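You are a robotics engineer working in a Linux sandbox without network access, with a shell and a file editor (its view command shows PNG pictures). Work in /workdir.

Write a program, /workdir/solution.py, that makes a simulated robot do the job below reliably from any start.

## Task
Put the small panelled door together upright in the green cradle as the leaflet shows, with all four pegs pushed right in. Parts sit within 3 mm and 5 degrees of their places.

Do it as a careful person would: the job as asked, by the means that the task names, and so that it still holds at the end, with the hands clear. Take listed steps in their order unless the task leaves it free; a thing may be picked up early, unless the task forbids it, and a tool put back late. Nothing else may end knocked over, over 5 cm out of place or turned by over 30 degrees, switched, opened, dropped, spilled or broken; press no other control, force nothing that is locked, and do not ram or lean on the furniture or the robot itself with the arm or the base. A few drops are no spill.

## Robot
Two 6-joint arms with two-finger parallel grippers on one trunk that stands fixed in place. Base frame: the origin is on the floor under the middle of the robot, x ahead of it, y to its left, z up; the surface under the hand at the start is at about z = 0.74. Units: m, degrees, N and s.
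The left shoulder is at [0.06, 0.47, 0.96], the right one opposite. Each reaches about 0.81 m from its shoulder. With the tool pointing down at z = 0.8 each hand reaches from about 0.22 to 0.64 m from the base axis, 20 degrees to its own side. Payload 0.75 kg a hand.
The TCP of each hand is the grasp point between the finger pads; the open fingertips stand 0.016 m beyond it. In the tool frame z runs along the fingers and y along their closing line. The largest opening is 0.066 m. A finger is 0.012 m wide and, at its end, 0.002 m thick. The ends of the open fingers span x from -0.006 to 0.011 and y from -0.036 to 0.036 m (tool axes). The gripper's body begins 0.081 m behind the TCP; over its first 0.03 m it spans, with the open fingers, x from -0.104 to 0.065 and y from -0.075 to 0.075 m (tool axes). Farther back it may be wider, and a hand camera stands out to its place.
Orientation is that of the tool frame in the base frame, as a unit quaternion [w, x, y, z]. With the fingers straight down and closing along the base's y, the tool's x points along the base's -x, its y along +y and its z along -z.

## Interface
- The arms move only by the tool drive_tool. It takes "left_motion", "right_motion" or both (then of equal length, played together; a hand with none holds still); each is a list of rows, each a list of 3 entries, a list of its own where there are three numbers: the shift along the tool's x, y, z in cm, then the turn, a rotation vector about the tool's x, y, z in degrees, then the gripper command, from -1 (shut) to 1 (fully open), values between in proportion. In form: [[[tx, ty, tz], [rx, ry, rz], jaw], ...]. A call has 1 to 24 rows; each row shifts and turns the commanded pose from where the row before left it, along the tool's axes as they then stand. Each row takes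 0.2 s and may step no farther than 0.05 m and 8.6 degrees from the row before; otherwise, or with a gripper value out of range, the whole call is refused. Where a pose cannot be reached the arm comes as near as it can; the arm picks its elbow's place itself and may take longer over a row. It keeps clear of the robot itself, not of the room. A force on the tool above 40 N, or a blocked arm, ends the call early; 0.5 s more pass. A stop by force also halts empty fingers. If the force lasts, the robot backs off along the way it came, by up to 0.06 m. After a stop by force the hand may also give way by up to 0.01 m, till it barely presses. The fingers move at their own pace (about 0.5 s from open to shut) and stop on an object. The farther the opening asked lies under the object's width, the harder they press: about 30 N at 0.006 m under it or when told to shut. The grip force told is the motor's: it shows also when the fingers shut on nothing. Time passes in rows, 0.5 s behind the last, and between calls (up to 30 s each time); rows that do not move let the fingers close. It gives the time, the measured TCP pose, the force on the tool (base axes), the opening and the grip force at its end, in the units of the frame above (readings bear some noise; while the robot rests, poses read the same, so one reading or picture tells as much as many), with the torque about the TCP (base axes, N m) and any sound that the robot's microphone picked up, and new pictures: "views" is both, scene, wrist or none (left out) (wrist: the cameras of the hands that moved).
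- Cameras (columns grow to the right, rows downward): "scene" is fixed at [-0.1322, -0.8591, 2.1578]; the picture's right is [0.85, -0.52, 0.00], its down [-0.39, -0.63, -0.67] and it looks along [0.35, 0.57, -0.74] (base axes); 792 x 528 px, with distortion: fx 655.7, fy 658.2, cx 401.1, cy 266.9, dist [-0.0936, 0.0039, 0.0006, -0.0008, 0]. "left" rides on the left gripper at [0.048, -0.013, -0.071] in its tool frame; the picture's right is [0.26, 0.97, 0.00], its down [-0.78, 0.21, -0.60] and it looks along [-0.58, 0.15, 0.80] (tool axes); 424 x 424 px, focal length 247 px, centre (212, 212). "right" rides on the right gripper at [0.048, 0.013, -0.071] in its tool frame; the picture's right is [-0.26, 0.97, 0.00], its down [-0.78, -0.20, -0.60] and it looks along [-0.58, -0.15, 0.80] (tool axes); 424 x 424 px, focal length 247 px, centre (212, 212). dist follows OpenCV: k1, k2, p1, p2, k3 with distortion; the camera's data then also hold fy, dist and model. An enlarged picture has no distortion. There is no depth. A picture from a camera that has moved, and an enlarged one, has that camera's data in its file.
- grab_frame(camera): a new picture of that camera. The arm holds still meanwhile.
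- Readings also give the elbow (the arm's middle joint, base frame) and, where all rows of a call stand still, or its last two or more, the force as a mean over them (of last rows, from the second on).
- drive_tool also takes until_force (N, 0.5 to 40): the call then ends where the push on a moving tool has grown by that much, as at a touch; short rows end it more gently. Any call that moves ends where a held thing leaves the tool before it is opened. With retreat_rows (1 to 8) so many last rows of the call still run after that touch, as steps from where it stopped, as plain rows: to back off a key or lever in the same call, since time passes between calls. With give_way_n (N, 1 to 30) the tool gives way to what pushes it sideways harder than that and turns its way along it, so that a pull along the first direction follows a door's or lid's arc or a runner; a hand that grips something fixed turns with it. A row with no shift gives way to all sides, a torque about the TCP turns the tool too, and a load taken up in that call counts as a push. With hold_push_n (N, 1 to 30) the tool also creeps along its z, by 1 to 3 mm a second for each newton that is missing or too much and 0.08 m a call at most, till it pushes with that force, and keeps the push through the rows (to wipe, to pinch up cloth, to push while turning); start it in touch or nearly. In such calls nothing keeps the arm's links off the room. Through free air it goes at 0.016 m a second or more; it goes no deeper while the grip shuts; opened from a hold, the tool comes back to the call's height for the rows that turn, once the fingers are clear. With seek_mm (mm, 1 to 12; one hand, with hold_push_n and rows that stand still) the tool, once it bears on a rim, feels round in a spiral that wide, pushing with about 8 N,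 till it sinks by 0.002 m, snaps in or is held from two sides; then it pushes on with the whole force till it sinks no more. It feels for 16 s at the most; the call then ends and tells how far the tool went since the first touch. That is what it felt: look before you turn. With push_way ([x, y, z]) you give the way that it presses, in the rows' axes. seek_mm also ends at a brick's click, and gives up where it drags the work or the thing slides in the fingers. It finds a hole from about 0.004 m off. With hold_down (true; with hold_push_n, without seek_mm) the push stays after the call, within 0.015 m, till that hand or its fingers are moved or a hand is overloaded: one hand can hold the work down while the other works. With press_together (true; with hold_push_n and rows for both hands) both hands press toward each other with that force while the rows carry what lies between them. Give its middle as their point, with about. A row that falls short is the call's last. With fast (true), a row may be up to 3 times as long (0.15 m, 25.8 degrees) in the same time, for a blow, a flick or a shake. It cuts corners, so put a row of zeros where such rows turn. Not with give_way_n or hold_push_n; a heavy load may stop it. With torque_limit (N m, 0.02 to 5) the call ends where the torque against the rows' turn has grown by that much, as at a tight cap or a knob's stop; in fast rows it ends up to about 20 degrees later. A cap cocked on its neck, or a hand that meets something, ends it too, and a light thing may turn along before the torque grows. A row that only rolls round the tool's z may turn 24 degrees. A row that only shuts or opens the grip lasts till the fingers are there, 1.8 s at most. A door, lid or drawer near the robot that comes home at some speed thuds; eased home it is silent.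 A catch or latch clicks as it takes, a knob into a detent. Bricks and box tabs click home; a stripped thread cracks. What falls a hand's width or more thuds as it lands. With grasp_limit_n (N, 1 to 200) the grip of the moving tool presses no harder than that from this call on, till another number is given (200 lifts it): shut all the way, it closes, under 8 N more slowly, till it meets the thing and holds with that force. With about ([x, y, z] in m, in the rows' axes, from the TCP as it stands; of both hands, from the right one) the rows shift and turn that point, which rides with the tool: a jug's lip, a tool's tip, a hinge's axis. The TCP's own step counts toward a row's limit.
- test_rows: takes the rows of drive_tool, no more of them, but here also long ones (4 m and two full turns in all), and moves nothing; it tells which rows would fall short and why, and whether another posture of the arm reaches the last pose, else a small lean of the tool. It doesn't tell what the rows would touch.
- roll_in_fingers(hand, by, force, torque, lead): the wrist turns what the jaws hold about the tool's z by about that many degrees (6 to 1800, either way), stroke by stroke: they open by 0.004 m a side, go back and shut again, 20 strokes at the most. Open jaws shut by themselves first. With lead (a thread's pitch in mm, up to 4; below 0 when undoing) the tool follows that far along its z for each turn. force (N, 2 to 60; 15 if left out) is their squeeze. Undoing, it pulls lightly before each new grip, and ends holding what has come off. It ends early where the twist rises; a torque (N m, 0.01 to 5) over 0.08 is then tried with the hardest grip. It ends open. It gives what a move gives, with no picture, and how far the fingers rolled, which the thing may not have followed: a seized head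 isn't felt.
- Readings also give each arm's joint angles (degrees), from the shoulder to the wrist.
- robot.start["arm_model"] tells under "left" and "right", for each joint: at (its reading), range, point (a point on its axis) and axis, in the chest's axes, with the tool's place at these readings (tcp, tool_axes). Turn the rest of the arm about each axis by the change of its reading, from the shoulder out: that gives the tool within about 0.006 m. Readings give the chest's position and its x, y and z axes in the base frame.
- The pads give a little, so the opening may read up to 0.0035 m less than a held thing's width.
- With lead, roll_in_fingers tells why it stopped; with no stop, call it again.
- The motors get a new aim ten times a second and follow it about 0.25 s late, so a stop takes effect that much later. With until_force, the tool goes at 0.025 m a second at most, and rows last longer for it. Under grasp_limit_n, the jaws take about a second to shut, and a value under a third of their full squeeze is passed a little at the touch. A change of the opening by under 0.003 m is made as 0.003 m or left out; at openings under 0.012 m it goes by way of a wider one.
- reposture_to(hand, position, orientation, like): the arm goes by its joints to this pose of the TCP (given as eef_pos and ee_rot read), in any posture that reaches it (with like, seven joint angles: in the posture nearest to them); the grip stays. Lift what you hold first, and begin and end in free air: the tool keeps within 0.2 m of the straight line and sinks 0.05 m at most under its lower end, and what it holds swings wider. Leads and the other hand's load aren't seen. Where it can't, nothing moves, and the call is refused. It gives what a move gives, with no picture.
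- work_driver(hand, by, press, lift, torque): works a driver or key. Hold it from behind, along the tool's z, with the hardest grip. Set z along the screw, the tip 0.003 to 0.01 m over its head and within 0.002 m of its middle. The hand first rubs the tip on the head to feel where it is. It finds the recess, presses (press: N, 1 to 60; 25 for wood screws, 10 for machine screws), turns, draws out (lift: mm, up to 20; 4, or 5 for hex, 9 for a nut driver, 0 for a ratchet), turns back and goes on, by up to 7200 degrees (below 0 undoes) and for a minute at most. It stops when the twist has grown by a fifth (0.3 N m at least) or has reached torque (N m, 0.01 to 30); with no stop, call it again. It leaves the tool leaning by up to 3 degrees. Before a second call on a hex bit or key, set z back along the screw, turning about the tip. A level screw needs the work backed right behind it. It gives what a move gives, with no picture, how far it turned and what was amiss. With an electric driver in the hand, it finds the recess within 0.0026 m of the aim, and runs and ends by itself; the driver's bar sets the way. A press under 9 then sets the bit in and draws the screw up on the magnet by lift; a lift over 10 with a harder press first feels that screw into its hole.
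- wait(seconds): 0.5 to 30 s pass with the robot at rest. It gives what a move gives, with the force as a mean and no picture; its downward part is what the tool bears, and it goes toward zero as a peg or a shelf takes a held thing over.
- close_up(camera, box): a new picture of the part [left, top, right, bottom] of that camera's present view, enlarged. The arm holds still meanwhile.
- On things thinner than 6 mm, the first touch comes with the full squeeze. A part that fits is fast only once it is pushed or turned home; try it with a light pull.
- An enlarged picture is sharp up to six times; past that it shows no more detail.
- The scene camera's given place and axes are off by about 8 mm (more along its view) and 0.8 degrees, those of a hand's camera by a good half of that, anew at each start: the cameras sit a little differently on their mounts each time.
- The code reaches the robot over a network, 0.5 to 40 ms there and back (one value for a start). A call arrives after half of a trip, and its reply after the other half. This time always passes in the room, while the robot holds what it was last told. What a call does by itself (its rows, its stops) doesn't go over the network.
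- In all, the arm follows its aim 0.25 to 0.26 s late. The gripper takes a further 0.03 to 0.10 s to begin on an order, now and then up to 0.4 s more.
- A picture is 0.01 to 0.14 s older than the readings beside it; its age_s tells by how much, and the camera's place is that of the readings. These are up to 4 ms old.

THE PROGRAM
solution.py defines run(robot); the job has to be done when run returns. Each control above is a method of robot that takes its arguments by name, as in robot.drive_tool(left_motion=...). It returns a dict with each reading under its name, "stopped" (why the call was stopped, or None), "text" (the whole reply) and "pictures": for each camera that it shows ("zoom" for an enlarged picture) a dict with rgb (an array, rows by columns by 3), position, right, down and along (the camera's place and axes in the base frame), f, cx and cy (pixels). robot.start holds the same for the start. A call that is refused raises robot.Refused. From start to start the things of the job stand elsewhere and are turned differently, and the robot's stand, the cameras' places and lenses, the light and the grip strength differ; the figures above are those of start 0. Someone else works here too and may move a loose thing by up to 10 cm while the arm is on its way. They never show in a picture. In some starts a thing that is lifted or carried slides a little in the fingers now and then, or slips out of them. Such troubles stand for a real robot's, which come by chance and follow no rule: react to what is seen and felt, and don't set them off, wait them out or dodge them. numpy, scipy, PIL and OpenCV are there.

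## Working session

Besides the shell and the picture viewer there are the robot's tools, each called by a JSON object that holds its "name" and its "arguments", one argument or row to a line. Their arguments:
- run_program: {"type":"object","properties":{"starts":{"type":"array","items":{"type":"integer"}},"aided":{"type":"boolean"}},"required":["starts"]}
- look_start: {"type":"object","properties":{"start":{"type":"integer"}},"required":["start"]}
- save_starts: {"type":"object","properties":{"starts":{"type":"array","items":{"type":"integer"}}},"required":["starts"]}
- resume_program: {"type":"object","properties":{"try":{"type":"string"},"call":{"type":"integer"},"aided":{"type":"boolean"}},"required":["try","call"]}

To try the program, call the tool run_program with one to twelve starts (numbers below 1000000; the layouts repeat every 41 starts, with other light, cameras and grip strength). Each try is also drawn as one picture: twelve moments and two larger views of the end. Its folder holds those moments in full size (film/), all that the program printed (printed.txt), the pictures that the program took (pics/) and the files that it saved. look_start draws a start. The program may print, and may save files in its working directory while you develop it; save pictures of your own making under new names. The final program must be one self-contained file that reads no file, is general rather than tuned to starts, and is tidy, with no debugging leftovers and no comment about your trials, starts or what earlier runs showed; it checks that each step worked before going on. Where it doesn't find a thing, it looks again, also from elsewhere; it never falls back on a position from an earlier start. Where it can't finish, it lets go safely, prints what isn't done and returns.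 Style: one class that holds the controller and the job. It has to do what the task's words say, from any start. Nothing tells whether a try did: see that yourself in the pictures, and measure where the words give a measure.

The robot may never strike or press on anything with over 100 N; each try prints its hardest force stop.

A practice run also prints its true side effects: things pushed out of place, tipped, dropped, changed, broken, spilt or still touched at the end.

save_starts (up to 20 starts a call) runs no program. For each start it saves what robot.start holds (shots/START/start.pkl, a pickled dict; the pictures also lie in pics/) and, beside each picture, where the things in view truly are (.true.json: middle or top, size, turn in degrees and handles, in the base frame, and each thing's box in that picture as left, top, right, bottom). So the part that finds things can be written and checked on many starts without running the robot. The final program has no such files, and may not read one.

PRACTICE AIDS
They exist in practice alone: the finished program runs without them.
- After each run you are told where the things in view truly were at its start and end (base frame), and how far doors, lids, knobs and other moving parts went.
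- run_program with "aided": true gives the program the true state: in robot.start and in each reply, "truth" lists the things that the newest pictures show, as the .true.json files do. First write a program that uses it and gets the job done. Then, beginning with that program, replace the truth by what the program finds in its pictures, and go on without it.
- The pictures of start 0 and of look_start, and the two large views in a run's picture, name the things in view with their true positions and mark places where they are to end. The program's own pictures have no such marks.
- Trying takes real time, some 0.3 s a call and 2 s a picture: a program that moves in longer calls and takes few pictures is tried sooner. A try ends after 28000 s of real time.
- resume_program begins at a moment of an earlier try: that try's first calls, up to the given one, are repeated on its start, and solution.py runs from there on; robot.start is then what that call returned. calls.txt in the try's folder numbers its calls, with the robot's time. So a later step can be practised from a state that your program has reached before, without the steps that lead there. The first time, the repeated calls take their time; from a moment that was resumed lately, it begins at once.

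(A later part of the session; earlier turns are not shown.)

{"name": "run_program", "arguments": {
  "starts": [28,29,30,31,32,33,34,35]
}}

```text
start 28: the program ran to its end; ended at 1949 s after 859 calls; force stops 0; side effects: none; picture: runs/038_start28/film.png
truly, at the start (base frame, m): wide bottom rail middle [0.42, 0.02, 0.781], turned -90.0 degrees; narrow top rail middle [0.355, 0.02, 0.777], turned -90.0 degrees; oak stile middle [0.56, 0.37, 0.864], turned -90.0 degrees; oak stile middle [0.56, 0.295, 0.864], turned -90.0 degrees; oak muntin middle [0.56, 0.225, 0.832], turned -90.0 degrees; walnut panel middle [0.49, -0.205, 0.833], turned -90.0 degrees; maple panel middle [0.49, -0.295, 0.833], turned -90.0 degrees; maple panel middle [0.57, -0.205, 0.833], turned -90.0 degrees; walnut panel middle [0.57, -0.295, 0.833], turned -90.0 degrees; walnut peg middle [0.43, 0.355, 0.775], turned -90.0 degrees; walnut peg middle [0.43, 0.305, 0.775], turned -90.0 degrees; walnut peg middle [0.43, 0.255, 0.775], turned -90.0 degrees; walnut peg middle [0.43, 0.205, 0.775], turned -90.0 degrees; door cradle middle [0.52, 0.02, 0.797], turned -90.0 degrees; panelled door kit board middle [0.47, 0.02, 0.767], turned -90.0 degrees; panelled door leaflet middle [0.75, -0.014, 0.873], turned -90.0 degrees
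truly, at the end (base frame, m): wide bottom rail middle [0.52, 0.019, 0.817], turned -90.0 degrees; narrow top rail middle [0.52, 0.019, 0.987], turned -90.0 degrees; oak stile middle [0.52, -0.088, 0.9], turned 90.0 degrees; oak stile middle [0.52, 0.126, 0.9], turned -90.0 degrees; oak muntin middle [0.52, 0.019, 0.904], turned -90.0 degrees; walnut panel middle [0.52, -0.056, 0.904], turned -90.0 degrees; maple panel middle [0.52, -0.01, 0.904], turned -90.0 degrees; maple panel middle [0.521, 0.048, 0.904], turned -90.0 degrees; walnut panel middle [0.521, 0.094, 0.904], turned -90.0 degrees; walnut peg middle [0.513, 0.126, 0.987], turned 91.0 degrees; walnut peg middle [0.513, -0.088, 0.987], turned 90.0 degrees; walnut peg middle [0.513, 0.126, 0.817], turned -108.0 degrees; walnut peg middle [0.512, -0.088, 0.817], turned 93.0 degrees; door cradle middle [0.521, 0.019, 0.797], turned -90.0 degrees; panelled door kit board middle [0.47, 0.02, 0.767], turned -90.0 degrees
left upper peg: the peg did not settle in its place
left upper peg: no hand can get a grip on the peg
left upper peg: the peg lies badly for fitting
left upper peg: the peg lies badly for fitting
The door is together and pegged.

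start 29: the program ran to its end; ended at 1623 s after 777 calls; force stops 0; side effects: none; picture: runs/038_start29/film.png
truly, at the start (base frame, m): wide bottom rail middle [0.37, 0.02, 0.781], turned -90.0 degrees; narrow top rail middle [0.305, 0.02, 0.777], turned -90.0 degrees; oak stile middle [0.51, 0.37, 0.864], turned -90.0 degrees; oak stile middle [0.51, 0.295, 0.864], turned -90.0 degrees; oak muntin middle [0.51, 0.225, 0.832], turned -90.0 degrees; walnut panel middle [0.44, -0.205, 0.833], turned -90.0 degrees; maple panel middle [0.44, -0.295, 0.833], turned -90.0 degrees; maple panel middle [0.52, -0.205, 0.833], turned -90.0 degrees; walnut panel middle [0.52, -0.295, 0.833], turned -90.0 degrees; walnut peg middle [0.38, 0.355, 0.775], turned -90.0 degrees; walnut peg middle [0.38, 0.305, 0.775], turned -90.0 degrees; walnut peg middle [0.38, 0.255, 0.775], turned -90.0 degrees; walnut peg middle [0.38, 0.205, 0.775], turned -90.0 degrees; door cradle middle [0.47, 0.02, 0.797], turned -90.0 degrees; panelled door kit board middle [0.42, 0.02, 0.767], turned -90.0 degrees
truly, at the end (base frame, m): wide bottom rail middle [0.47, 0.019, 0.817], turned -90.0 degrees; narrow top rail middle [0.47, 0.019, 0.987], turned -90.0 degrees; oak stile middle [0.47, -0.088, 0.9], turned 90.0 degrees; oak stile middle [0.47, 0.126, 0.9], turned -90.0 degrees; oak muntin middle [0.47, 0.019, 0.904], turned -89.0 degrees; walnut panel middle [0.47, -0.056, 0.904], turned -90.0 degrees; maple panel middle [0.47, -0.011, 0.904], turned -90.0 degrees; maple panel middle [0.47, 0.05, 0.904], turned -90.0 degrees; walnut panel middle [0.47, 0.095, 0.904], turned -90.0 degrees; walnut peg middle [0.463, 0.127, 0.987], turned 76.0 degrees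; walnut peg middle [0.463, -0.087, 0.987], turned -68.0 degrees; walnut peg middle [0.463, 0.127, 0.817], turned 107.0 degrees; walnut peg middle [0.462, -0.087, 0.817], turned 91.0 degrees; door cradle middle [0.47, 0.02, 0.797], turned -90.0 degrees; panelled door kit board middle [0.42, 0.02, 0.767], turned -90.0 degrees
left light panel: the panel did not settle in its place
top rail: the fingers missed the top rail
The door is together and pegged.

start 30: the program ran to its end; ended at 1468 s after 696 calls; force stops 0; side effects: none; picture: runs/038_start30/film.png
truly, at the start (base frame, m): wide bottom rail middle [0.37, 0.02, 0.781], turned -90.0 degrees; narrow top rail middle [0.305, 0.02, 0.777], turned -90.0 degrees; oak stile middle [0.51, 0.37, 0.864], turned -90.0 degrees; oak stile middle [0.51, 0.295, 0.864], turned -90.0 degrees; oak muntin middle [0.51, 0.225, 0.832], turned -90.0 degrees; walnut panel middle [0.44, -0.205, 0.833], turned -90.0 degrees; maple panel middle [0.44, -0.295, 0.833], turned -90.0 degrees; maple panel middle [0.52, -0.205, 0.833], turned -90.0 degrees; walnut panel middle [0.52, -0.295, 0.833], turned -90.0 degrees; walnut peg middle [0.38, 0.355, 0.775], turned -90.0 degrees; walnut peg middle [0.38, 0.305, 0.775], turned -90.0 degrees; walnut peg middle [0.38, 0.255, 0.775], turned -90.0 degrees; walnut peg middle [0.38, 0.205, 0.775], turned -90.0 degrees; door cradle middle [0.47, 0.02, 0.797], turned -90.0 degrees; panelled door kit board middle [0.42, 0.02, 0.767], turned -90.0 degrees; panelled door leaflet middle [0.704, 0.098, 0.873], turned -91.0 degrees
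truly, at the end (base frame, m): wide bottom rail middle [0.471, 0.02, 0.817], turned -90.0 degrees; narrow top rail middle [0.47, 0.02, 0.987], turned -90.0 degrees; oak stile middle [0.47, -0.088, 0.9], turned 90.0 degrees; oak stile middle [0.47, 0.127, 0.9], turned -90.0 degrees; oak muntin middle [0.471, 0.02, 0.904], turned -90.0 degrees; walnut panel middle [0.47, -0.056, 0.904], turned -90.0 degrees; maple panel middle [0.47, -0.01, 0.904], turned -90.0 degrees; maple panel middle [0.47, 0.05, 0.904], turned -90.0 degrees; walnut panel middle [0.471, 0.095, 0.904], turned -90.0 degrees; walnut peg middle [0.463, 0.127, 0.987], turned 86.0 degrees; walnut peg middle [0.463, -0.087, 0.987], turned -85.0 degrees; walnut peg middle [0.463, 0.127, 0.817], turned -107.0 degrees; walnut peg middle [0.463, -0.087, 0.817], turned 105.0 degrees; door cradle middle [0.471, 0.02, 0.797], turned -90.0 degrees; panelled door kit board middle [0.42, 0.02, 0.767], turned -90.0 degrees
left light panel: the panel slid in the fingers
The door is together and pegged.

start 31: the program ran to its end; ended at 1606 s after 768 calls; force stops 0; side effects: none; picture: runs/038_start31/film.png
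truly, at the start (base frame, m): wide bottom rail middle [0.42, 0.02, 0.781], turned -90.0 degrees; narrow top rail middle [0.355, 0.02, 0.777], turned -90.0 degrees; oak stile middle [0.56, 0.37, 0.864], turned -90.0 degrees; oak stile middle [0.56, 0.295, 0.864], turned -90.0 degrees; oak muntin middle [0.56, 0.225, 0.832], turned -90.0 degrees; walnut panel middle [0.49, -0.205, 0.833], turned -90.0 degrees; maple panel middle [0.49, -0.295, 0.833], turned -90.0 degrees; maple panel middle [0.57, -0.205, 0.833], turned -90.0 degrees; walnut panel middle [0.57, -0.295, 0.833], turned -90.0 degrees; walnut peg middle [0.43, 0.355, 0.775], turned -90.0 degrees; walnut peg middle [0.43, 0.305, 0.775], turned -90.0 degrees; walnut peg middle [0.43, 0.255, 0.775], turned -90.0 degrees; walnut peg middle [0.43, 0.205, 0.775], turned -90.0 degrees; door cradle middle [0.52, 0.02, 0.797], turned -90.0 degrees; panelled door kit board middle [0.47, 0.02, 0.767], turned -90.0 degrees
truly, at the end (base frame, m): wide bottom rail middle [0.52, 0.019, 0.817], turned -90.0 degrees; narrow top rail middle [0.52, 0.02, 0.987], turned -90.0 degrees; oak stile middle [0.52, -0.088, 0.9], turned 90.0 degrees; oak stile middle [0.52, 0.126, 0.9], turned -90.0 degrees; oak muntin middle [0.52, 0.019, 0.904], turned -90.0 degrees; walnut panel middle [0.52, -0.056, 0.904], turned -90.0 degrees; maple panel middle [0.521, -0.01, 0.904], turned -90.0 degrees; maple panel middle [0.521, 0.048, 0.904], turned -90.0 degrees; walnut panel middle [0.521, 0.095, 0.904], turned -90.0 degrees; walnut peg middle [0.513, 0.127, 0.987], turned 72.0 degrees; walnut peg middle [0.513, -0.087, 0.987], turned -73.0 degrees; walnut peg middle [0.513, 0.127, 0.817], turned 106.0 degrees; walnut peg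 middle [0.513, -0.087, 0.817], turned 92.0 degrees; door cradle middle [0.521, 0.02, 0.797], turned -90.0 degrees; panelled door kit board middle [0.47, 0.02, 0.767], turned -90.0 degrees
top rail: the top rail slid in the fingers
right upper peg: the peg did not settle in its place
The door is together and pegged.

start 32: the program ran to its end; ended at 1572 s after 748 calls; force stops 0; side effects: none; picture: runs/038_start32/film.png
truly, at the start (base frame, m): wide bottom rail middle [0.37, 0.02, 0.781], turned -90.0 degrees; narrow top rail middle [0.305, 0.02, 0.777], turned -90.0 degrees; oak stile middle [0.51, 0.37, 0.864], turned -90.0 degrees; oak stile middle [0.51, 0.295, 0.864], turned -90.0 degrees; oak muntin middle [0.51, 0.225, 0.832], turned -90.0 degrees; walnut panel middle [0.44, -0.205, 0.833], turned -90.0 degrees; maple panel middle [0.44, -0.295, 0.833], turned -90.0 degrees; maple panel middle [0.52, -0.205, 0.833], turned -90.0 degrees; walnut panel middle [0.52, -0.295, 0.833], turned -90.0 degrees; walnut peg middle [0.38, 0.355, 0.775], turned -90.0 degrees; walnut peg middle [0.38, 0.305, 0.775], turned -90.0 degrees; walnut peg middle [0.38, 0.255, 0.775], turned -90.0 degrees; walnut peg middle [0.38, 0.205, 0.775], turned -90.0 degrees; door cradle middle [0.47, 0.02, 0.797], turned -90.0 degrees; panelled door kit board middle [0.42, 0.02, 0.767], turned -90.0 degrees; panelled door leaflet middle [0.732, -0.076, 0.873], turned -94.0 degrees
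truly, at the end (base frame, m): wide bottom rail middle [0.471, 0.02, 0.817], turned -90.0 degrees; narrow top rail middle [0.471, 0.019, 0.987], turned -90.0 degrees; oak stile middle [0.471, -0.088, 0.9], turned 90.0 degrees; oak stile middle [0.471, 0.127, 0.9], turned -90.0 degrees; oak muntin middle [0.471, 0.021, 0.904], turned -90.0 degrees; walnut panel middle [0.471, -0.056, 0.904], turned -90.0 degrees; maple panel middle [0.471, -0.01, 0.904], turned -90.0 degrees; maple panel middle [0.471, 0.05, 0.904], turned -90.0 degrees; walnut panel middle [0.471, 0.095, 0.904], turned -90.0 degrees; walnut peg middle [0.464, 0.127, 0.987], turned -69.0 degrees; walnut peg middle [0.464, -0.088, 0.987], turned -68.0 degrees; walnut peg middle [0.463, 0.126, 0.817], turned -85.0 degrees; walnut peg middle [0.463, -0.088, 0.817], turned 91.0 degrees; door cradle middle [0.471, 0.019, 0.797], turned -90.0 degrees; panelled door kit board middle [0.42, 0.02, 0.767], turned -90.0 degrees
left light panel: the panel does not go into its joint
The door is together and pegged.

start 33: the program ran to its end; ended at 1604 s after 760 calls; force stops 0; side effects: none; picture: runs/038_start33/film.png
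truly, at the start (base frame, m): wide bottom rail middle [0.37, 0.07, 0.781], turned -90.0 degrees; narrow top rail middle [0.305, 0.07, 0.777], turned -90.0 degrees; oak stile middle [0.51, 0.42, 0.864], turned -90.0 degrees; oak stile middle [0.51, 0.345, 0.864], turned -90.0 degrees; oak muntin middle [0.51, 0.275, 0.832], turned -90.0 degrees; walnut panel middle [0.44, -0.155, 0.833], turned -90.0 degrees; maple panel middle [0.44, -0.245, 0.833], turned -90.0 degrees; maple panel middle [0.52, -0.155, 0.833], turned -90.0 degrees; walnut panel middle [0.52, -0.245, 0.833], turned -90.0 degrees; walnut peg middle [0.38, 0.405, 0.775], turned -90.0 degrees; walnut peg middle [0.38, 0.355, 0.775], turned -90.0 degrees; walnut peg middle [0.38, 0.305, 0.775], turned -90.0 degrees; walnut peg middle [0.38, 0.255, 0.775], turned -90.0 degrees; door cradle middle [0.47, 0.07, 0.797], turned -90.0 degrees; panelled door kit board middle [0.42, 0.07, 0.767], turned -90.0 degrees
truly, at the end (base frame, m): wide bottom rail middle [0.471, 0.069, 0.817], turned -90.0 degrees; narrow top rail middle [0.471, 0.07, 0.987], turned -90.0 degrees; oak stile middle [0.471, -0.038, 0.9], turned 90.0 degrees; oak stile middle [0.471, 0.176, 0.9], turned -90.0 degrees; oak muntin middle [0.471, 0.069, 0.904], turned -89.0 degrees; walnut panel middle [0.471, -0.006, 0.904], turned -90.0 degrees; maple panel middle [0.471, 0.039, 0.904], turned -90.0 degrees; maple panel middle [0.471, 0.099, 0.904], turned 90.0 degrees; walnut panel middle [0.471, 0.145, 0.904], turned -90.0 degrees; walnut peg middle [0.463, 0.177, 0.987], turned 85.0 degrees; walnut peg middle [0.464, -0.038, 0.987], turned 64.0 degrees; walnut peg middle [0.463, 0.177, 0.817], turned -86.0 degrees; walnut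 peg middle [0.463, -0.038, 0.817], turned 94.0 degrees; door cradle middle [0.471, 0.07, 0.797], turned -90.0 degrees; panelled door kit board middle [0.42, 0.07, 0.767], turned -90.0 degrees
left upper peg: the peg did not settle in its place
The door is together and pegged.

start 34: the program ran to its end; ended at 1521 s after 714 calls; force stops 0; side effects: none; picture: runs/038_start34/film.png
truly, at the start (base frame, m): wide bottom rail middle [0.37, 0.07, 0.781], turned -90.0 degrees; narrow top rail middle [0.305, 0.07, 0.777], turned -90.0 degrees; oak stile middle [0.51, 0.42, 0.864], turned -90.0 degrees; oak stile middle [0.51, 0.345, 0.864], turned -90.0 degrees; oak muntin middle [0.51, 0.275, 0.832], turned -90.0 degrees; walnut panel middle [0.44, -0.155, 0.833], turned -90.0 degrees; maple panel middle [0.44, -0.245, 0.833], turned -90.0 degrees; maple panel middle [0.52, -0.155, 0.833], turned -90.0 degrees; walnut panel middle [0.52, -0.245, 0.833], turned -90.0 degrees; walnut peg middle [0.38, 0.405, 0.775], turned -90.0 degrees; walnut peg middle [0.38, 0.355, 0.775], turned -90.0 degrees; walnut peg middle [0.38, 0.305, 0.775], turned -90.0 degrees; walnut peg middle [0.38, 0.255, 0.775], turned -90.0 degrees; door cradle middle [0.47, 0.07, 0.797], turned -90.0 degrees; panelled door kit board middle [0.42, 0.07, 0.767], turned -90.0 degrees
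truly, at the end (base frame, m): wide bottom rail middle [0.471, 0.07, 0.817], turned -90.0 degrees; narrow top rail middle [0.47, 0.07, 0.987], turned -90.0 degrees; oak stile middle [0.47, -0.038, 0.9], turned 90.0 degrees; oak stile middle [0.47, 0.177, 0.9], turned -90.0 degrees; oak muntin middle [0.471, 0.07, 0.904], turned -90.0 degrees; walnut panel middle [0.471, -0.005, 0.904], turned -90.0 degrees; maple panel middle [0.471, 0.041, 0.904], turned -90.0 degrees; maple panel middle [0.471, 0.1, 0.904], turned 90.0 degrees; walnut panel middle [0.471, 0.145, 0.904], turned -90.0 degrees; walnut peg middle [0.463, 0.177, 0.987], turned 85.0 degrees; walnut peg middle [0.463, -0.038, 0.987], turned -74.0 degrees; walnut peg middle [0.463, 0.177, 0.817], turned -107.0 degrees; walnut peg middle [0.463, -0.037, 0.817], turned 94.0 degrees; door cradle middle [0.471, 0.07, 0.797], turned -90.0 degrees; panelled door kit board middle [0.42, 0.07, 0.767], turned -90.0 degrees
right light panel: the panel slid in the fingers
left light panel: the panel slid in the fingers
The door is together and pegged.

start 35: the program ran to its end; ended at 1543 s after 715 calls; force stops 0; side effects: none; picture: runs/038_start35/film.png
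truly, at the start (base frame, m): wide bottom rail middle [0.42, 0.02, 0.781], turned -90.0 degrees; narrow top rail middle [0.355, 0.02, 0.777], turned -90.0 degrees; oak stile middle [0.56, 0.37, 0.864], turned -90.0 degrees; oak stile middle [0.56, 0.295, 0.864], turned -90.0 degrees; oak muntin middle [0.56, 0.225, 0.832], turned -90.0 degrees; walnut panel middle [0.49, -0.205, 0.833], turned -90.0 degrees; maple panel middle [0.49, -0.295, 0.833], turned -90.0 degrees; maple panel middle [0.57, -0.205, 0.833], turned -90.0 degrees; walnut panel middle [0.57, -0.295, 0.833], turned -90.0 degrees; walnut peg middle [0.43, 0.355, 0.775], turned -90.0 degrees; walnut peg middle [0.43, 0.305, 0.775], turned -90.0 degrees; walnut peg middle [0.43, 0.255, 0.775], turned -90.0 degrees; walnut peg middle [0.43, 0.205, 0.775], turned -90.0 degrees; door cradle middle [0.52, 0.02, 0.797], turned -90.0 degrees; panelled door kit board middle [0.47, 0.02, 0.767], turned -90.0 degrees
truly, at the end (base frame, m): wide bottom rail middle [0.52, 0.019, 0.817], turned -90.0 degrees; narrow top rail middle [0.52, 0.02, 0.987], turned -90.0 degrees; oak stile middle [0.52, -0.088, 0.9], turned 90.0 degrees; oak stile middle [0.52, 0.127, 0.9], turned -90.0 degrees; oak muntin middle [0.52, 0.019, 0.904], turned -90.0 degrees; walnut panel middle [0.52, -0.056, 0.904], turned -90.0 degrees; maple panel middle [0.52, -0.011, 0.904], turned -90.0 degrees; maple panel middle [0.521, 0.049, 0.904], turned -90.0 degrees; walnut panel middle [0.521, 0.095, 0.904], turned -90.0 degrees; walnut peg middle [0.513, 0.127, 0.987], turned 74.0 degrees; walnut peg middle [0.513, -0.088, 0.987], turned -73.0 degrees; walnut peg middle [0.513, 0.127, 0.817], turned -86.0 degrees; walnut peg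 middle [0.512, -0.087, 0.817], turned -89.0 degrees; door cradle middle [0.52, 0.02, 0.797], turned -90.0 degrees; panelled door kit board middle [0.47, 0.02, 0.767], turned -90.0 degrees
right upper peg: the peg did not settle in its place
The door is together and pegged.
```

View /workdir/runs/038_start28/film.png

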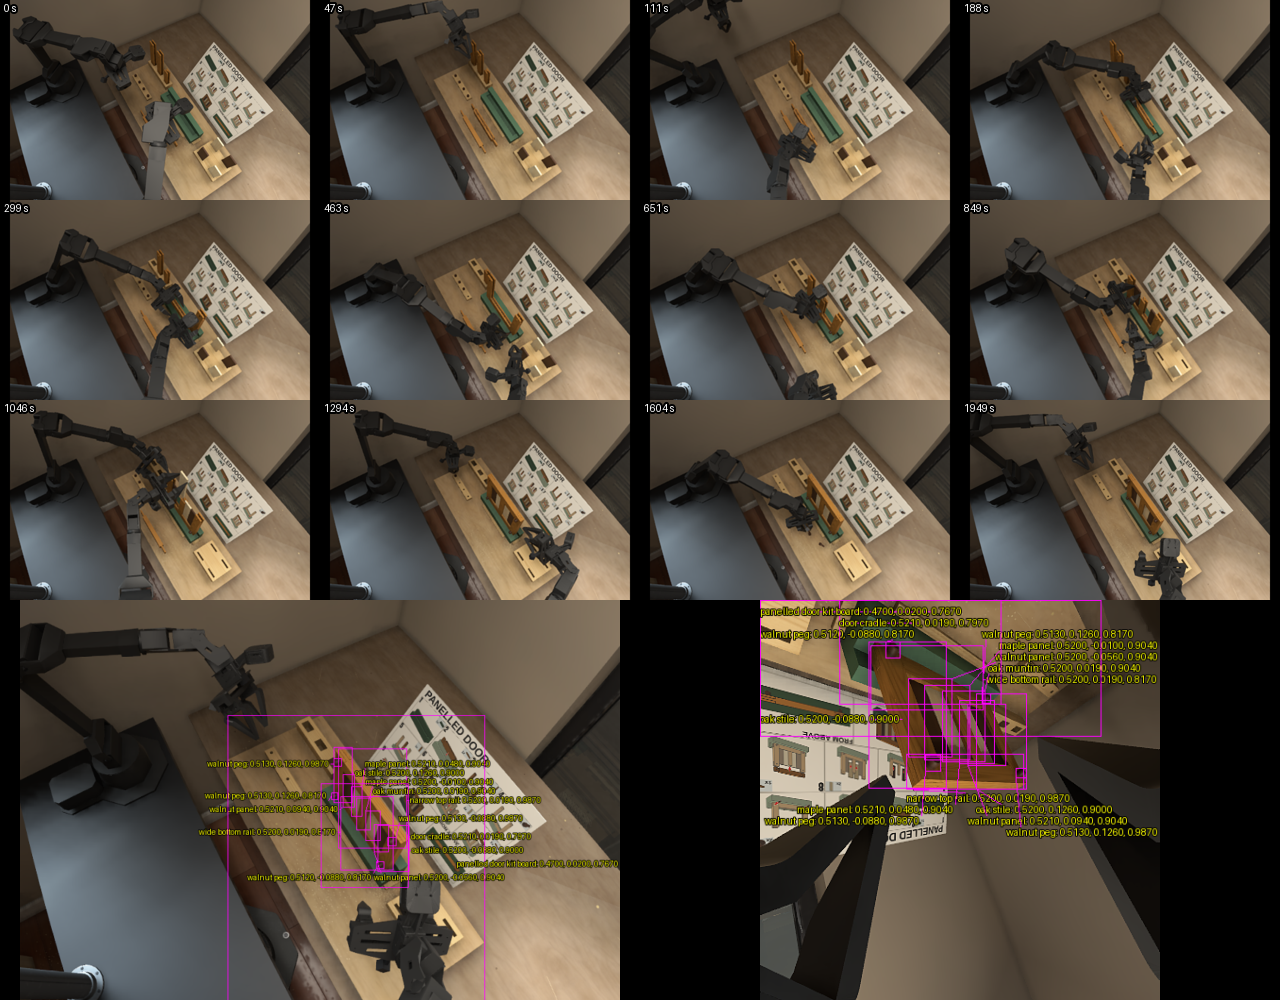

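```bash
cd /workdir; ls runs/038_start28 runs/038_start28/film; cat runs/038_start28/printed.txt; grep -il "thud" runs/038_start*/calls.txt runs/037_start*/calls.txt; head -5 runs/038_start28/calls.txt; grep -n -i "leaflet" solution.py
```

```text
runs/038_start28:
calls.txt
film
film.png
pics
printed.txt
solution.py

runs/038_start28/film:
00_0s.png
01_47s.png
02_111s.png
03_188s.png
04_299s.png
05_463s.png
06_651s.png
07_849s.png
08_1046s.png
09_1294s.png
10_1604s.png
11_1949s.png
left upper peg: the peg did not settle in its place
left upper peg: no hand can get a grip on the peg
left upper peg: the peg lies badly for fitting
left upper peg: the peg lies badly for fitting
The door is together and pegged.
1 2.4 s drive_tool
2 4.2 s reposture_to
3 7.9 s drive_tool
4 10.0 s reposture_to
5 10.0 s grab_frame
348:# What stands around the board: the table, a wall, the leaflet, and other things at the table's far end.
1891:        """The leaflet's steps in its order, given the panels from dark to light.
```

{"name": "run_program", "arguments": {
  "starts": [36,37,38,39,40]
}}

```text
start 36: the program ran to its end; ended at 1499 s after 706 calls; force stops 0; side effects: none; picture: runs/039_start36/film.png
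truly, at the start (base frame, m): wide bottom rail middle [0.42, 0.02, 0.781], turned -90.0 degrees; narrow top rail middle [0.355, 0.02, 0.777], turned -90.0 degrees; oak stile middle [0.56, 0.37, 0.864], turned -90.0 degrees; oak stile middle [0.56, 0.295, 0.864], turned -90.0 degrees; oak muntin middle [0.56, 0.225, 0.832], turned -90.0 degrees; walnut panel middle [0.49, -0.205, 0.833], turned -90.0 degrees; maple panel middle [0.49, -0.295, 0.833], turned -90.0 degrees; maple panel middle [0.57, -0.205, 0.833], turned -90.0 degrees; walnut panel middle [0.57, -0.295, 0.833], turned -90.0 degrees; walnut peg middle [0.43, 0.355, 0.775], turned -90.0 degrees; walnut peg middle [0.43, 0.305, 0.775], turned -90.0 degrees; walnut peg middle [0.43, 0.255, 0.775], turned -90.0 degrees; walnut peg middle [0.43, 0.205, 0.775], turned -90.0 degrees; door cradle middle [0.52, 0.02, 0.797], turned -90.0 degrees; panelled door kit board middle [0.47, 0.02, 0.767], turned -90.0 degrees
truly, at the end (base frame, m): wide bottom rail middle [0.521, 0.019, 0.817], turned -90.0 degrees; narrow top rail middle [0.52, 0.02, 0.987], turned -90.0 degrees; oak stile middle [0.52, -0.087, 0.9], turned 90.0 degrees; oak stile middle [0.521, 0.126, 0.9], turned -90.0 degrees; oak muntin middle [0.521, 0.019, 0.904], turned -90.0 degrees; walnut panel middle [0.521, -0.056, 0.904], turned -90.0 degrees; maple panel middle [0.521, -0.011, 0.904], turned -90.0 degrees; maple panel middle [0.521, 0.048, 0.904], turned -90.0 degrees; walnut panel middle [0.521, 0.095, 0.904], turned -90.0 degrees; walnut peg middle [0.514, 0.127, 0.987], turned 84.0 degrees; walnut peg middle [0.513, -0.088, 0.987], turned 61.0 degrees; walnut peg middle [0.513, 0.127, 0.817], turned -86.0 degrees; walnut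 peg middle [0.513, -0.087, 0.817], turned -88.0 degrees; door cradle middle [0.521, 0.02, 0.797], turned -90.0 degrees; panelled door kit board middle [0.47, 0.02, 0.767], turned -90.0 degrees
right light panel: the panel slid in the fingers
The door is together and pegged.

start 37: the program ran to its end; ended at 1563 s after 772 calls; force stops 0; side effects: none; picture: runs/039_start37/film.png
truly, at the start (base frame, m): wide bottom rail middle [0.37, 0.07, 0.781], turned -90.0 degrees; narrow top rail middle [0.305, 0.07, 0.777], turned -90.0 degrees; oak stile middle [0.51, 0.42, 0.864], turned -90.0 degrees; oak stile middle [0.51, 0.345, 0.864], turned -90.0 degrees; oak muntin middle [0.51, 0.275, 0.832], turned -90.0 degrees; walnut panel middle [0.44, -0.155, 0.833], turned -90.0 degrees; maple panel middle [0.44, -0.245, 0.833], turned -90.0 degrees; maple panel middle [0.52, -0.155, 0.833], turned -90.0 degrees; walnut panel middle [0.52, -0.245, 0.833], turned -90.0 degrees; walnut peg middle [0.38, 0.405, 0.775], turned -90.0 degrees; walnut peg middle [0.38, 0.355, 0.775], turned -90.0 degrees; walnut peg middle [0.38, 0.305, 0.775], turned -90.0 degrees; walnut peg middle [0.38, 0.255, 0.775], turned -90.0 degrees; door cradle middle [0.47, 0.07, 0.797], turned -90.0 degrees; panelled door kit board middle [0.42, 0.07, 0.767], turned -90.0 degrees; panelled door leaflet middle [0.744, -0.01, 0.873], turned -79.0 degrees
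truly, at the end (base frame, m): wide bottom rail middle [0.47, 0.07, 0.817], turned -90.0 degrees; narrow top rail middle [0.47, 0.07, 0.987], turned -90.0 degrees; oak stile middle [0.47, -0.038, 0.9], turned 90.0 degrees; oak stile middle [0.47, 0.177, 0.9], turned -90.0 degrees; oak muntin middle [0.47, 0.07, 0.904], turned -90.0 degrees; walnut panel middle [0.47, -0.006, 0.904], turned -90.0 degrees; maple panel middle [0.471, 0.039, 0.904], turned -90.0 degrees; maple panel middle [0.47, 0.1, 0.904], turned 90.0 degrees; walnut panel middle [0.47, 0.145, 0.904], turned -90.0 degrees; walnut peg middle [0.463, 0.177, 0.987], turned 88.0 degrees; walnut peg middle [0.463, -0.037, 0.987], turned -73.0 degrees; walnut peg middle [0.463, 0.177, 0.817], turned -86.0 degrees; walnut peg middle [0.463, -0.037, 0.817], turned 94.0 degrees; door cradle middle [0.47, 0.07, 0.797], turned -90.0 degrees; panelled door kit board middle [0.42, 0.07, 0.767], turned -90.0 degrees
top rail: the top rail pushes the door aside
The door is together and pegged.

start 38: the program ran to its end; ended at 1578 s after 770 calls; force stops 0; side effects: none; picture: runs/039_start38/film.png
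truly, at the start (base frame, m): wide bottom rail middle [0.42, 0.02, 0.781], turned -90.0 degrees; narrow top rail middle [0.355, 0.02, 0.777], turned -90.0 degrees; oak stile middle [0.56, 0.37, 0.864], turned -90.0 degrees; oak stile middle [0.56, 0.295, 0.864], turned -90.0 degrees; oak muntin middle [0.56, 0.225, 0.832], turned -90.0 degrees; walnut panel middle [0.49, -0.205, 0.833], turned -90.0 degrees; maple panel middle [0.49, -0.295, 0.833], turned -90.0 degrees; maple panel middle [0.57, -0.205, 0.833], turned -90.0 degrees; walnut panel middle [0.57, -0.295, 0.833], turned -90.0 degrees; walnut peg middle [0.43, 0.355, 0.775], turned -90.0 degrees; walnut peg middle [0.43, 0.305, 0.775], turned -90.0 degrees; walnut peg middle [0.43, 0.255, 0.775], turned -90.0 degrees; walnut peg middle [0.43, 0.205, 0.775], turned -90.0 degrees; door cradle middle [0.52, 0.02, 0.797], turned -90.0 degrees; panelled door kit board middle [0.47, 0.02, 0.767], turned -90.0 degrees
truly, at the end (base frame, m): wide bottom rail middle [0.521, 0.019, 0.817], turned -90.0 degrees; narrow top rail middle [0.521, 0.019, 0.987], turned -90.0 degrees; oak stile middle [0.521, -0.088, 0.9], turned 90.0 degrees; oak stile middle [0.521, 0.126, 0.9], turned -90.0 degrees; oak muntin middle [0.521, 0.02, 0.904], turned -90.0 degrees; walnut panel middle [0.521, -0.056, 0.904], turned -90.0 degrees; maple panel middle [0.521, -0.01, 0.904], turned -90.0 degrees; maple panel middle [0.521, 0.048, 0.904], turned -90.0 degrees; walnut panel middle [0.521, 0.094, 0.904], turned -90.0 degrees; walnut peg middle [0.514, 0.126, 0.987], turned 73.0 degrees; walnut peg middle [0.514, -0.088, 0.987], turned -49.0 degrees; walnut peg middle [0.514, 0.126, 0.817], turned 106.0 degrees; walnut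 peg middle [0.513, -0.088, 0.817], turned 90.0 degrees; door cradle middle [0.521, 0.02, 0.797], turned -90.0 degrees; panelled door kit board middle [0.47, 0.02, 0.767], turned -90.0 degrees
right dark panel: the panel slid in the fingers
right dark panel: the panel did not settle in its place
top rail: the top rail slid in the fingers
The door is together and pegged.

start 39: the program ran to its end; ended at 1505 s after 712 calls; force stops 0; side effects: none; picture: runs/039_start39/film.png
truly, at the start (base frame, m): wide bottom rail middle [0.42, 0.02, 0.781], turned -90.0 degrees; narrow top rail middle [0.355, 0.02, 0.777], turned -90.0 degrees; oak stile middle [0.56, 0.37, 0.864], turned -90.0 degrees; oak stile middle [0.56, 0.295, 0.864], turned -90.0 degrees; oak muntin middle [0.56, 0.225, 0.832], turned -90.0 degrees; walnut panel middle [0.49, -0.205, 0.833], turned -90.0 degrees; maple panel middle [0.49, -0.295, 0.833], turned -90.0 degrees; maple panel middle [0.57, -0.205, 0.833], turned -90.0 degrees; walnut panel middle [0.57, -0.295, 0.833], turned -90.0 degrees; walnut peg middle [0.43, 0.355, 0.775], turned -90.0 degrees; walnut peg middle [0.43, 0.305, 0.775], turned -90.0 degrees; walnut peg middle [0.43, 0.255, 0.775], turned -90.0 degrees; walnut peg middle [0.43, 0.205, 0.775], turned -90.0 degrees; door cradle middle [0.52, 0.02, 0.797], turned -90.0 degrees; panelled door kit board middle [0.47, 0.02, 0.767], turned -90.0 degrees
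truly, at the end (base frame, m): wide bottom rail middle [0.521, 0.019, 0.817], turned -90.0 degrees; narrow top rail middle [0.521, 0.019, 0.987], turned -90.0 degrees; oak stile middle [0.521, -0.088, 0.9], turned 90.0 degrees; oak stile middle [0.521, 0.126, 0.9], turned -90.0 degrees; oak muntin middle [0.521, 0.019, 0.904], turned -90.0 degrees; walnut panel middle [0.521, -0.056, 0.904], turned -90.0 degrees; maple panel middle [0.521, -0.009, 0.904], turned -90.0 degrees; maple panel middle [0.521, 0.049, 0.904], turned -90.0 degrees; walnut panel middle [0.521, 0.094, 0.904], turned -90.0 degrees; walnut peg middle [0.514, 0.126, 0.987], turned 83.0 degrees; walnut peg middle [0.514, -0.088, 0.987], turned -61.0 degrees; walnut peg middle [0.514, 0.126, 0.817], turned -107.0 degrees; walnut peg middle [0.513, -0.088, 0.817], turned 90.0 degrees; door cradle middle [0.521, 0.02, 0.797], turned -90.0 degrees; panelled door kit board middle [0.47, 0.02, 0.767], turned -90.0 degrees
The door is together and pegged.

start 40: the program ran to its end; ended at 1449 s after 706 calls; force stops 0; side effects: none; picture: runs/039_start40/film.png
truly, at the start (base frame, m): wide bottom rail middle [0.42, 0.02, 0.781], turned -90.0 degrees; narrow top rail middle [0.355, 0.02, 0.777], turned -90.0 degrees; oak stile middle [0.56, 0.37, 0.864], turned -90.0 degrees; oak stile middle [0.56, 0.295, 0.864], turned -90.0 degrees; oak muntin middle [0.56, 0.225, 0.832], turned -90.0 degrees; walnut panel middle [0.49, -0.205, 0.833], turned -90.0 degrees; maple panel middle [0.49, -0.295, 0.833], turned -90.0 degrees; maple panel middle [0.57, -0.205, 0.833], turned -90.0 degrees; walnut panel middle [0.57, -0.295, 0.833], turned -90.0 degrees; walnut peg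 middle [0.43, 0.355, 0.775], turned -90.0 degrees; walnut peg middle [0.43, 0.305, 0.775], turned -90.0 degrees; walnut peg middle [0.43, 0.255, 0.775], turned -90.0 degrees; walnut peg middle [0.43, 0.205, 0.775], turned -90.0 degrees; panelled door kit board middle [0.47, 0.02, 0.767], turned -90.0 degrees; door cradle middle [0.52, 0.02, 0.797], turned -90.0 degrees
truly, at the end (base frame, m): wide bottom rail middle [0.52, 0.019, 0.817], turned -90.0 degrees; narrow top rail middle [0.52, 0.019, 0.987], turned -90.0 degrees; oak stile middle [0.52, -0.088, 0.9], turned 90.0 degrees; oak stile middle [0.521, 0.126, 0.9], turned -90.0 degrees; oak muntin middle [0.521, 0.018, 0.904], turned -90.0 degrees; walnut panel middle [0.52, -0.056, 0.904], turned -90.0 degrees; maple panel middle [0.52, -0.011, 0.904], turned -90.0 degrees; maple panel middle [0.52, 0.048, 0.904], turned -90.0 degrees; walnut panel middle [0.521, 0.094, 0.904], turned -90.0 degrees; walnut peg middle [0.514, 0.126, 0.987], turned 75.0 degrees; walnut peg middle [0.512, -0.088, 0.987], turned 10.0 degrees; walnut peg middle [0.513, 0.126, 0.817], turned 94.0 degrees; walnut peg middle [0.513, -0.088, 0.817], turned 90.0 degrees; door cradle middle [0.521, 0.019, 0.797], turned -90.0 degrees; panelled door kit board middle [0.47, 0.02, 0.767], turned -90.0 degrees
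The door is together and pegged.
```

```bash
cd /workdir; cmp solution.py runs/039_start40/solution.py && cmp solution.py runs/037_start20/solution.py && echo "same file in all three series"; grep -n -E "open\(|pickle|np\.load|imread|imwrite|truth|\.save" solution.py; grep -n -E "^class |^def run|^import|^from" solution.py; grep -n -i -E "#.*(start [0-9]|trial|debug|earlier run|todo)" solution.py; ls runs/039_start40/pics | tail -8; ls runs/039_start40/pics | grep -i -E "zoom|scene" | head; for s in 037_start2{0,1,2,3,4,5,6,7} 038_start{28,29,30,31,32,33,34,35} 039_start{36,37,38,39,40}; do echo "== $s"; cat runs/$s/printed.txt | grep -v "together and pegged"; done
```

```text
same file in all three series
7:import contextlib
8:import itertools
9:from types import SimpleNamespace as Bag
11:import cv2
12:import numpy as np
13:from scipy.spatial.transform import Rotation
19:class Setback(Exception):
529:class DoorBuilder:
2112:def run(robot):
759_left.json
759_left.png
760_zoom.json
760_zoom.png
763_right.json
763_right.png
764_zoom.json
764_zoom.png
000_scene.json
000_scene.png
007_scene.json
007_scene.png
070_zoom.json
070_zoom.png
087_zoom.json
087_zoom.png
088_zoom.json
088_zoom.png
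== 037_start20
right upper peg: the peg pushes the door aside
right upper peg: the fingers missed the peg
right upper peg: no hand can get a grip on the peg
right upper peg: the peg lies badly for fitting
right upper peg: the peg lies badly for fitting
right upper peg: the peg lies badly for fitting
== 037_start21
left stile: the stile slid in the fingers
left lower peg: the peg did not settle in its place
left dark panel: the panel slipped out of the fingers
left light panel: the panel slid in the fingers
== 037_start22
right dark panel: the panel slid in the fingers
== 037_start23
left stile: the stile slid in the fingers
top rail: the top rail slid in the fingers
== 037_start24
right dark panel: there is no way to the panel
== 037_start25
bottom rail: the bottom rail slid in the fingers
left stile: the stile slid in the fingers
right lower peg: the peg slipped out of the fingers
right lower peg: the fingers missed the peg
right lower peg: the peg lies badly for fitting
right lower peg: the peg is not to be seen in the hand
right lower peg: the peg did not settle in its place
right dark panel: the panel slid in the fingers
== 037_start26
right dark panel: the panel slid in the fingers
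== 037_start27
left lower peg: the peg does not go into its joint
left lower peg: the peg did not settle in its place
== 038_start28
left upper peg: the peg did not settle in its place
left upper peg: no hand can get a grip on the peg
left upper peg: the peg lies badly for fitting
left upper peg: the peg lies badly for fitting
== 038_start29
left light panel: the panel did not settle in its place
top rail: the fingers missed the top rail
== 038_start30
left light panel: the panel slid in the fingers
== 038_start31
top rail: the top rail slid in the fingers
right upper peg: the peg did not settle in its place
== 038_start32
left light panel: the panel does not go into its joint
== 038_start33
left upper peg: the peg did not settle in its place
== 038_start34
right light panel: the panel slid in the fingers
left light panel: the panel slid in the fingers
== 038_start35
right upper peg: the peg did not settle in its place
== 039_start36
right light panel: the panel slid in the fingers
== 039_start37
top rail: the top rail pushes the door aside
== 039_start38
right dark panel: the panel slid in the fingers
right dark panel: the panel did not settle in its place
top rail: the top rail slid in the fingers
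== 039_start39
== 039_start40
```

View /workdir/runs/039_start40/film.png

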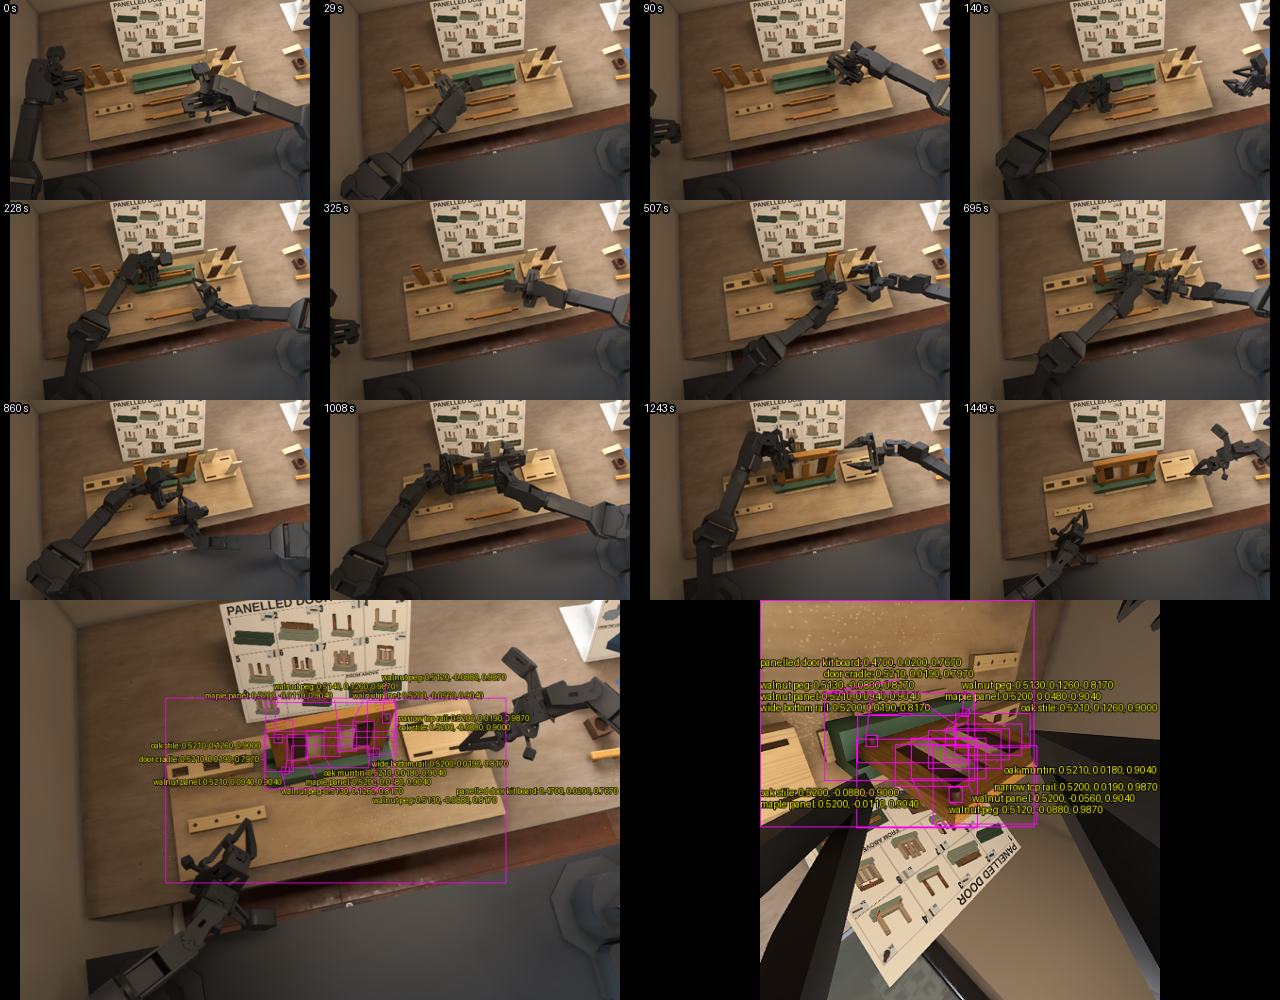

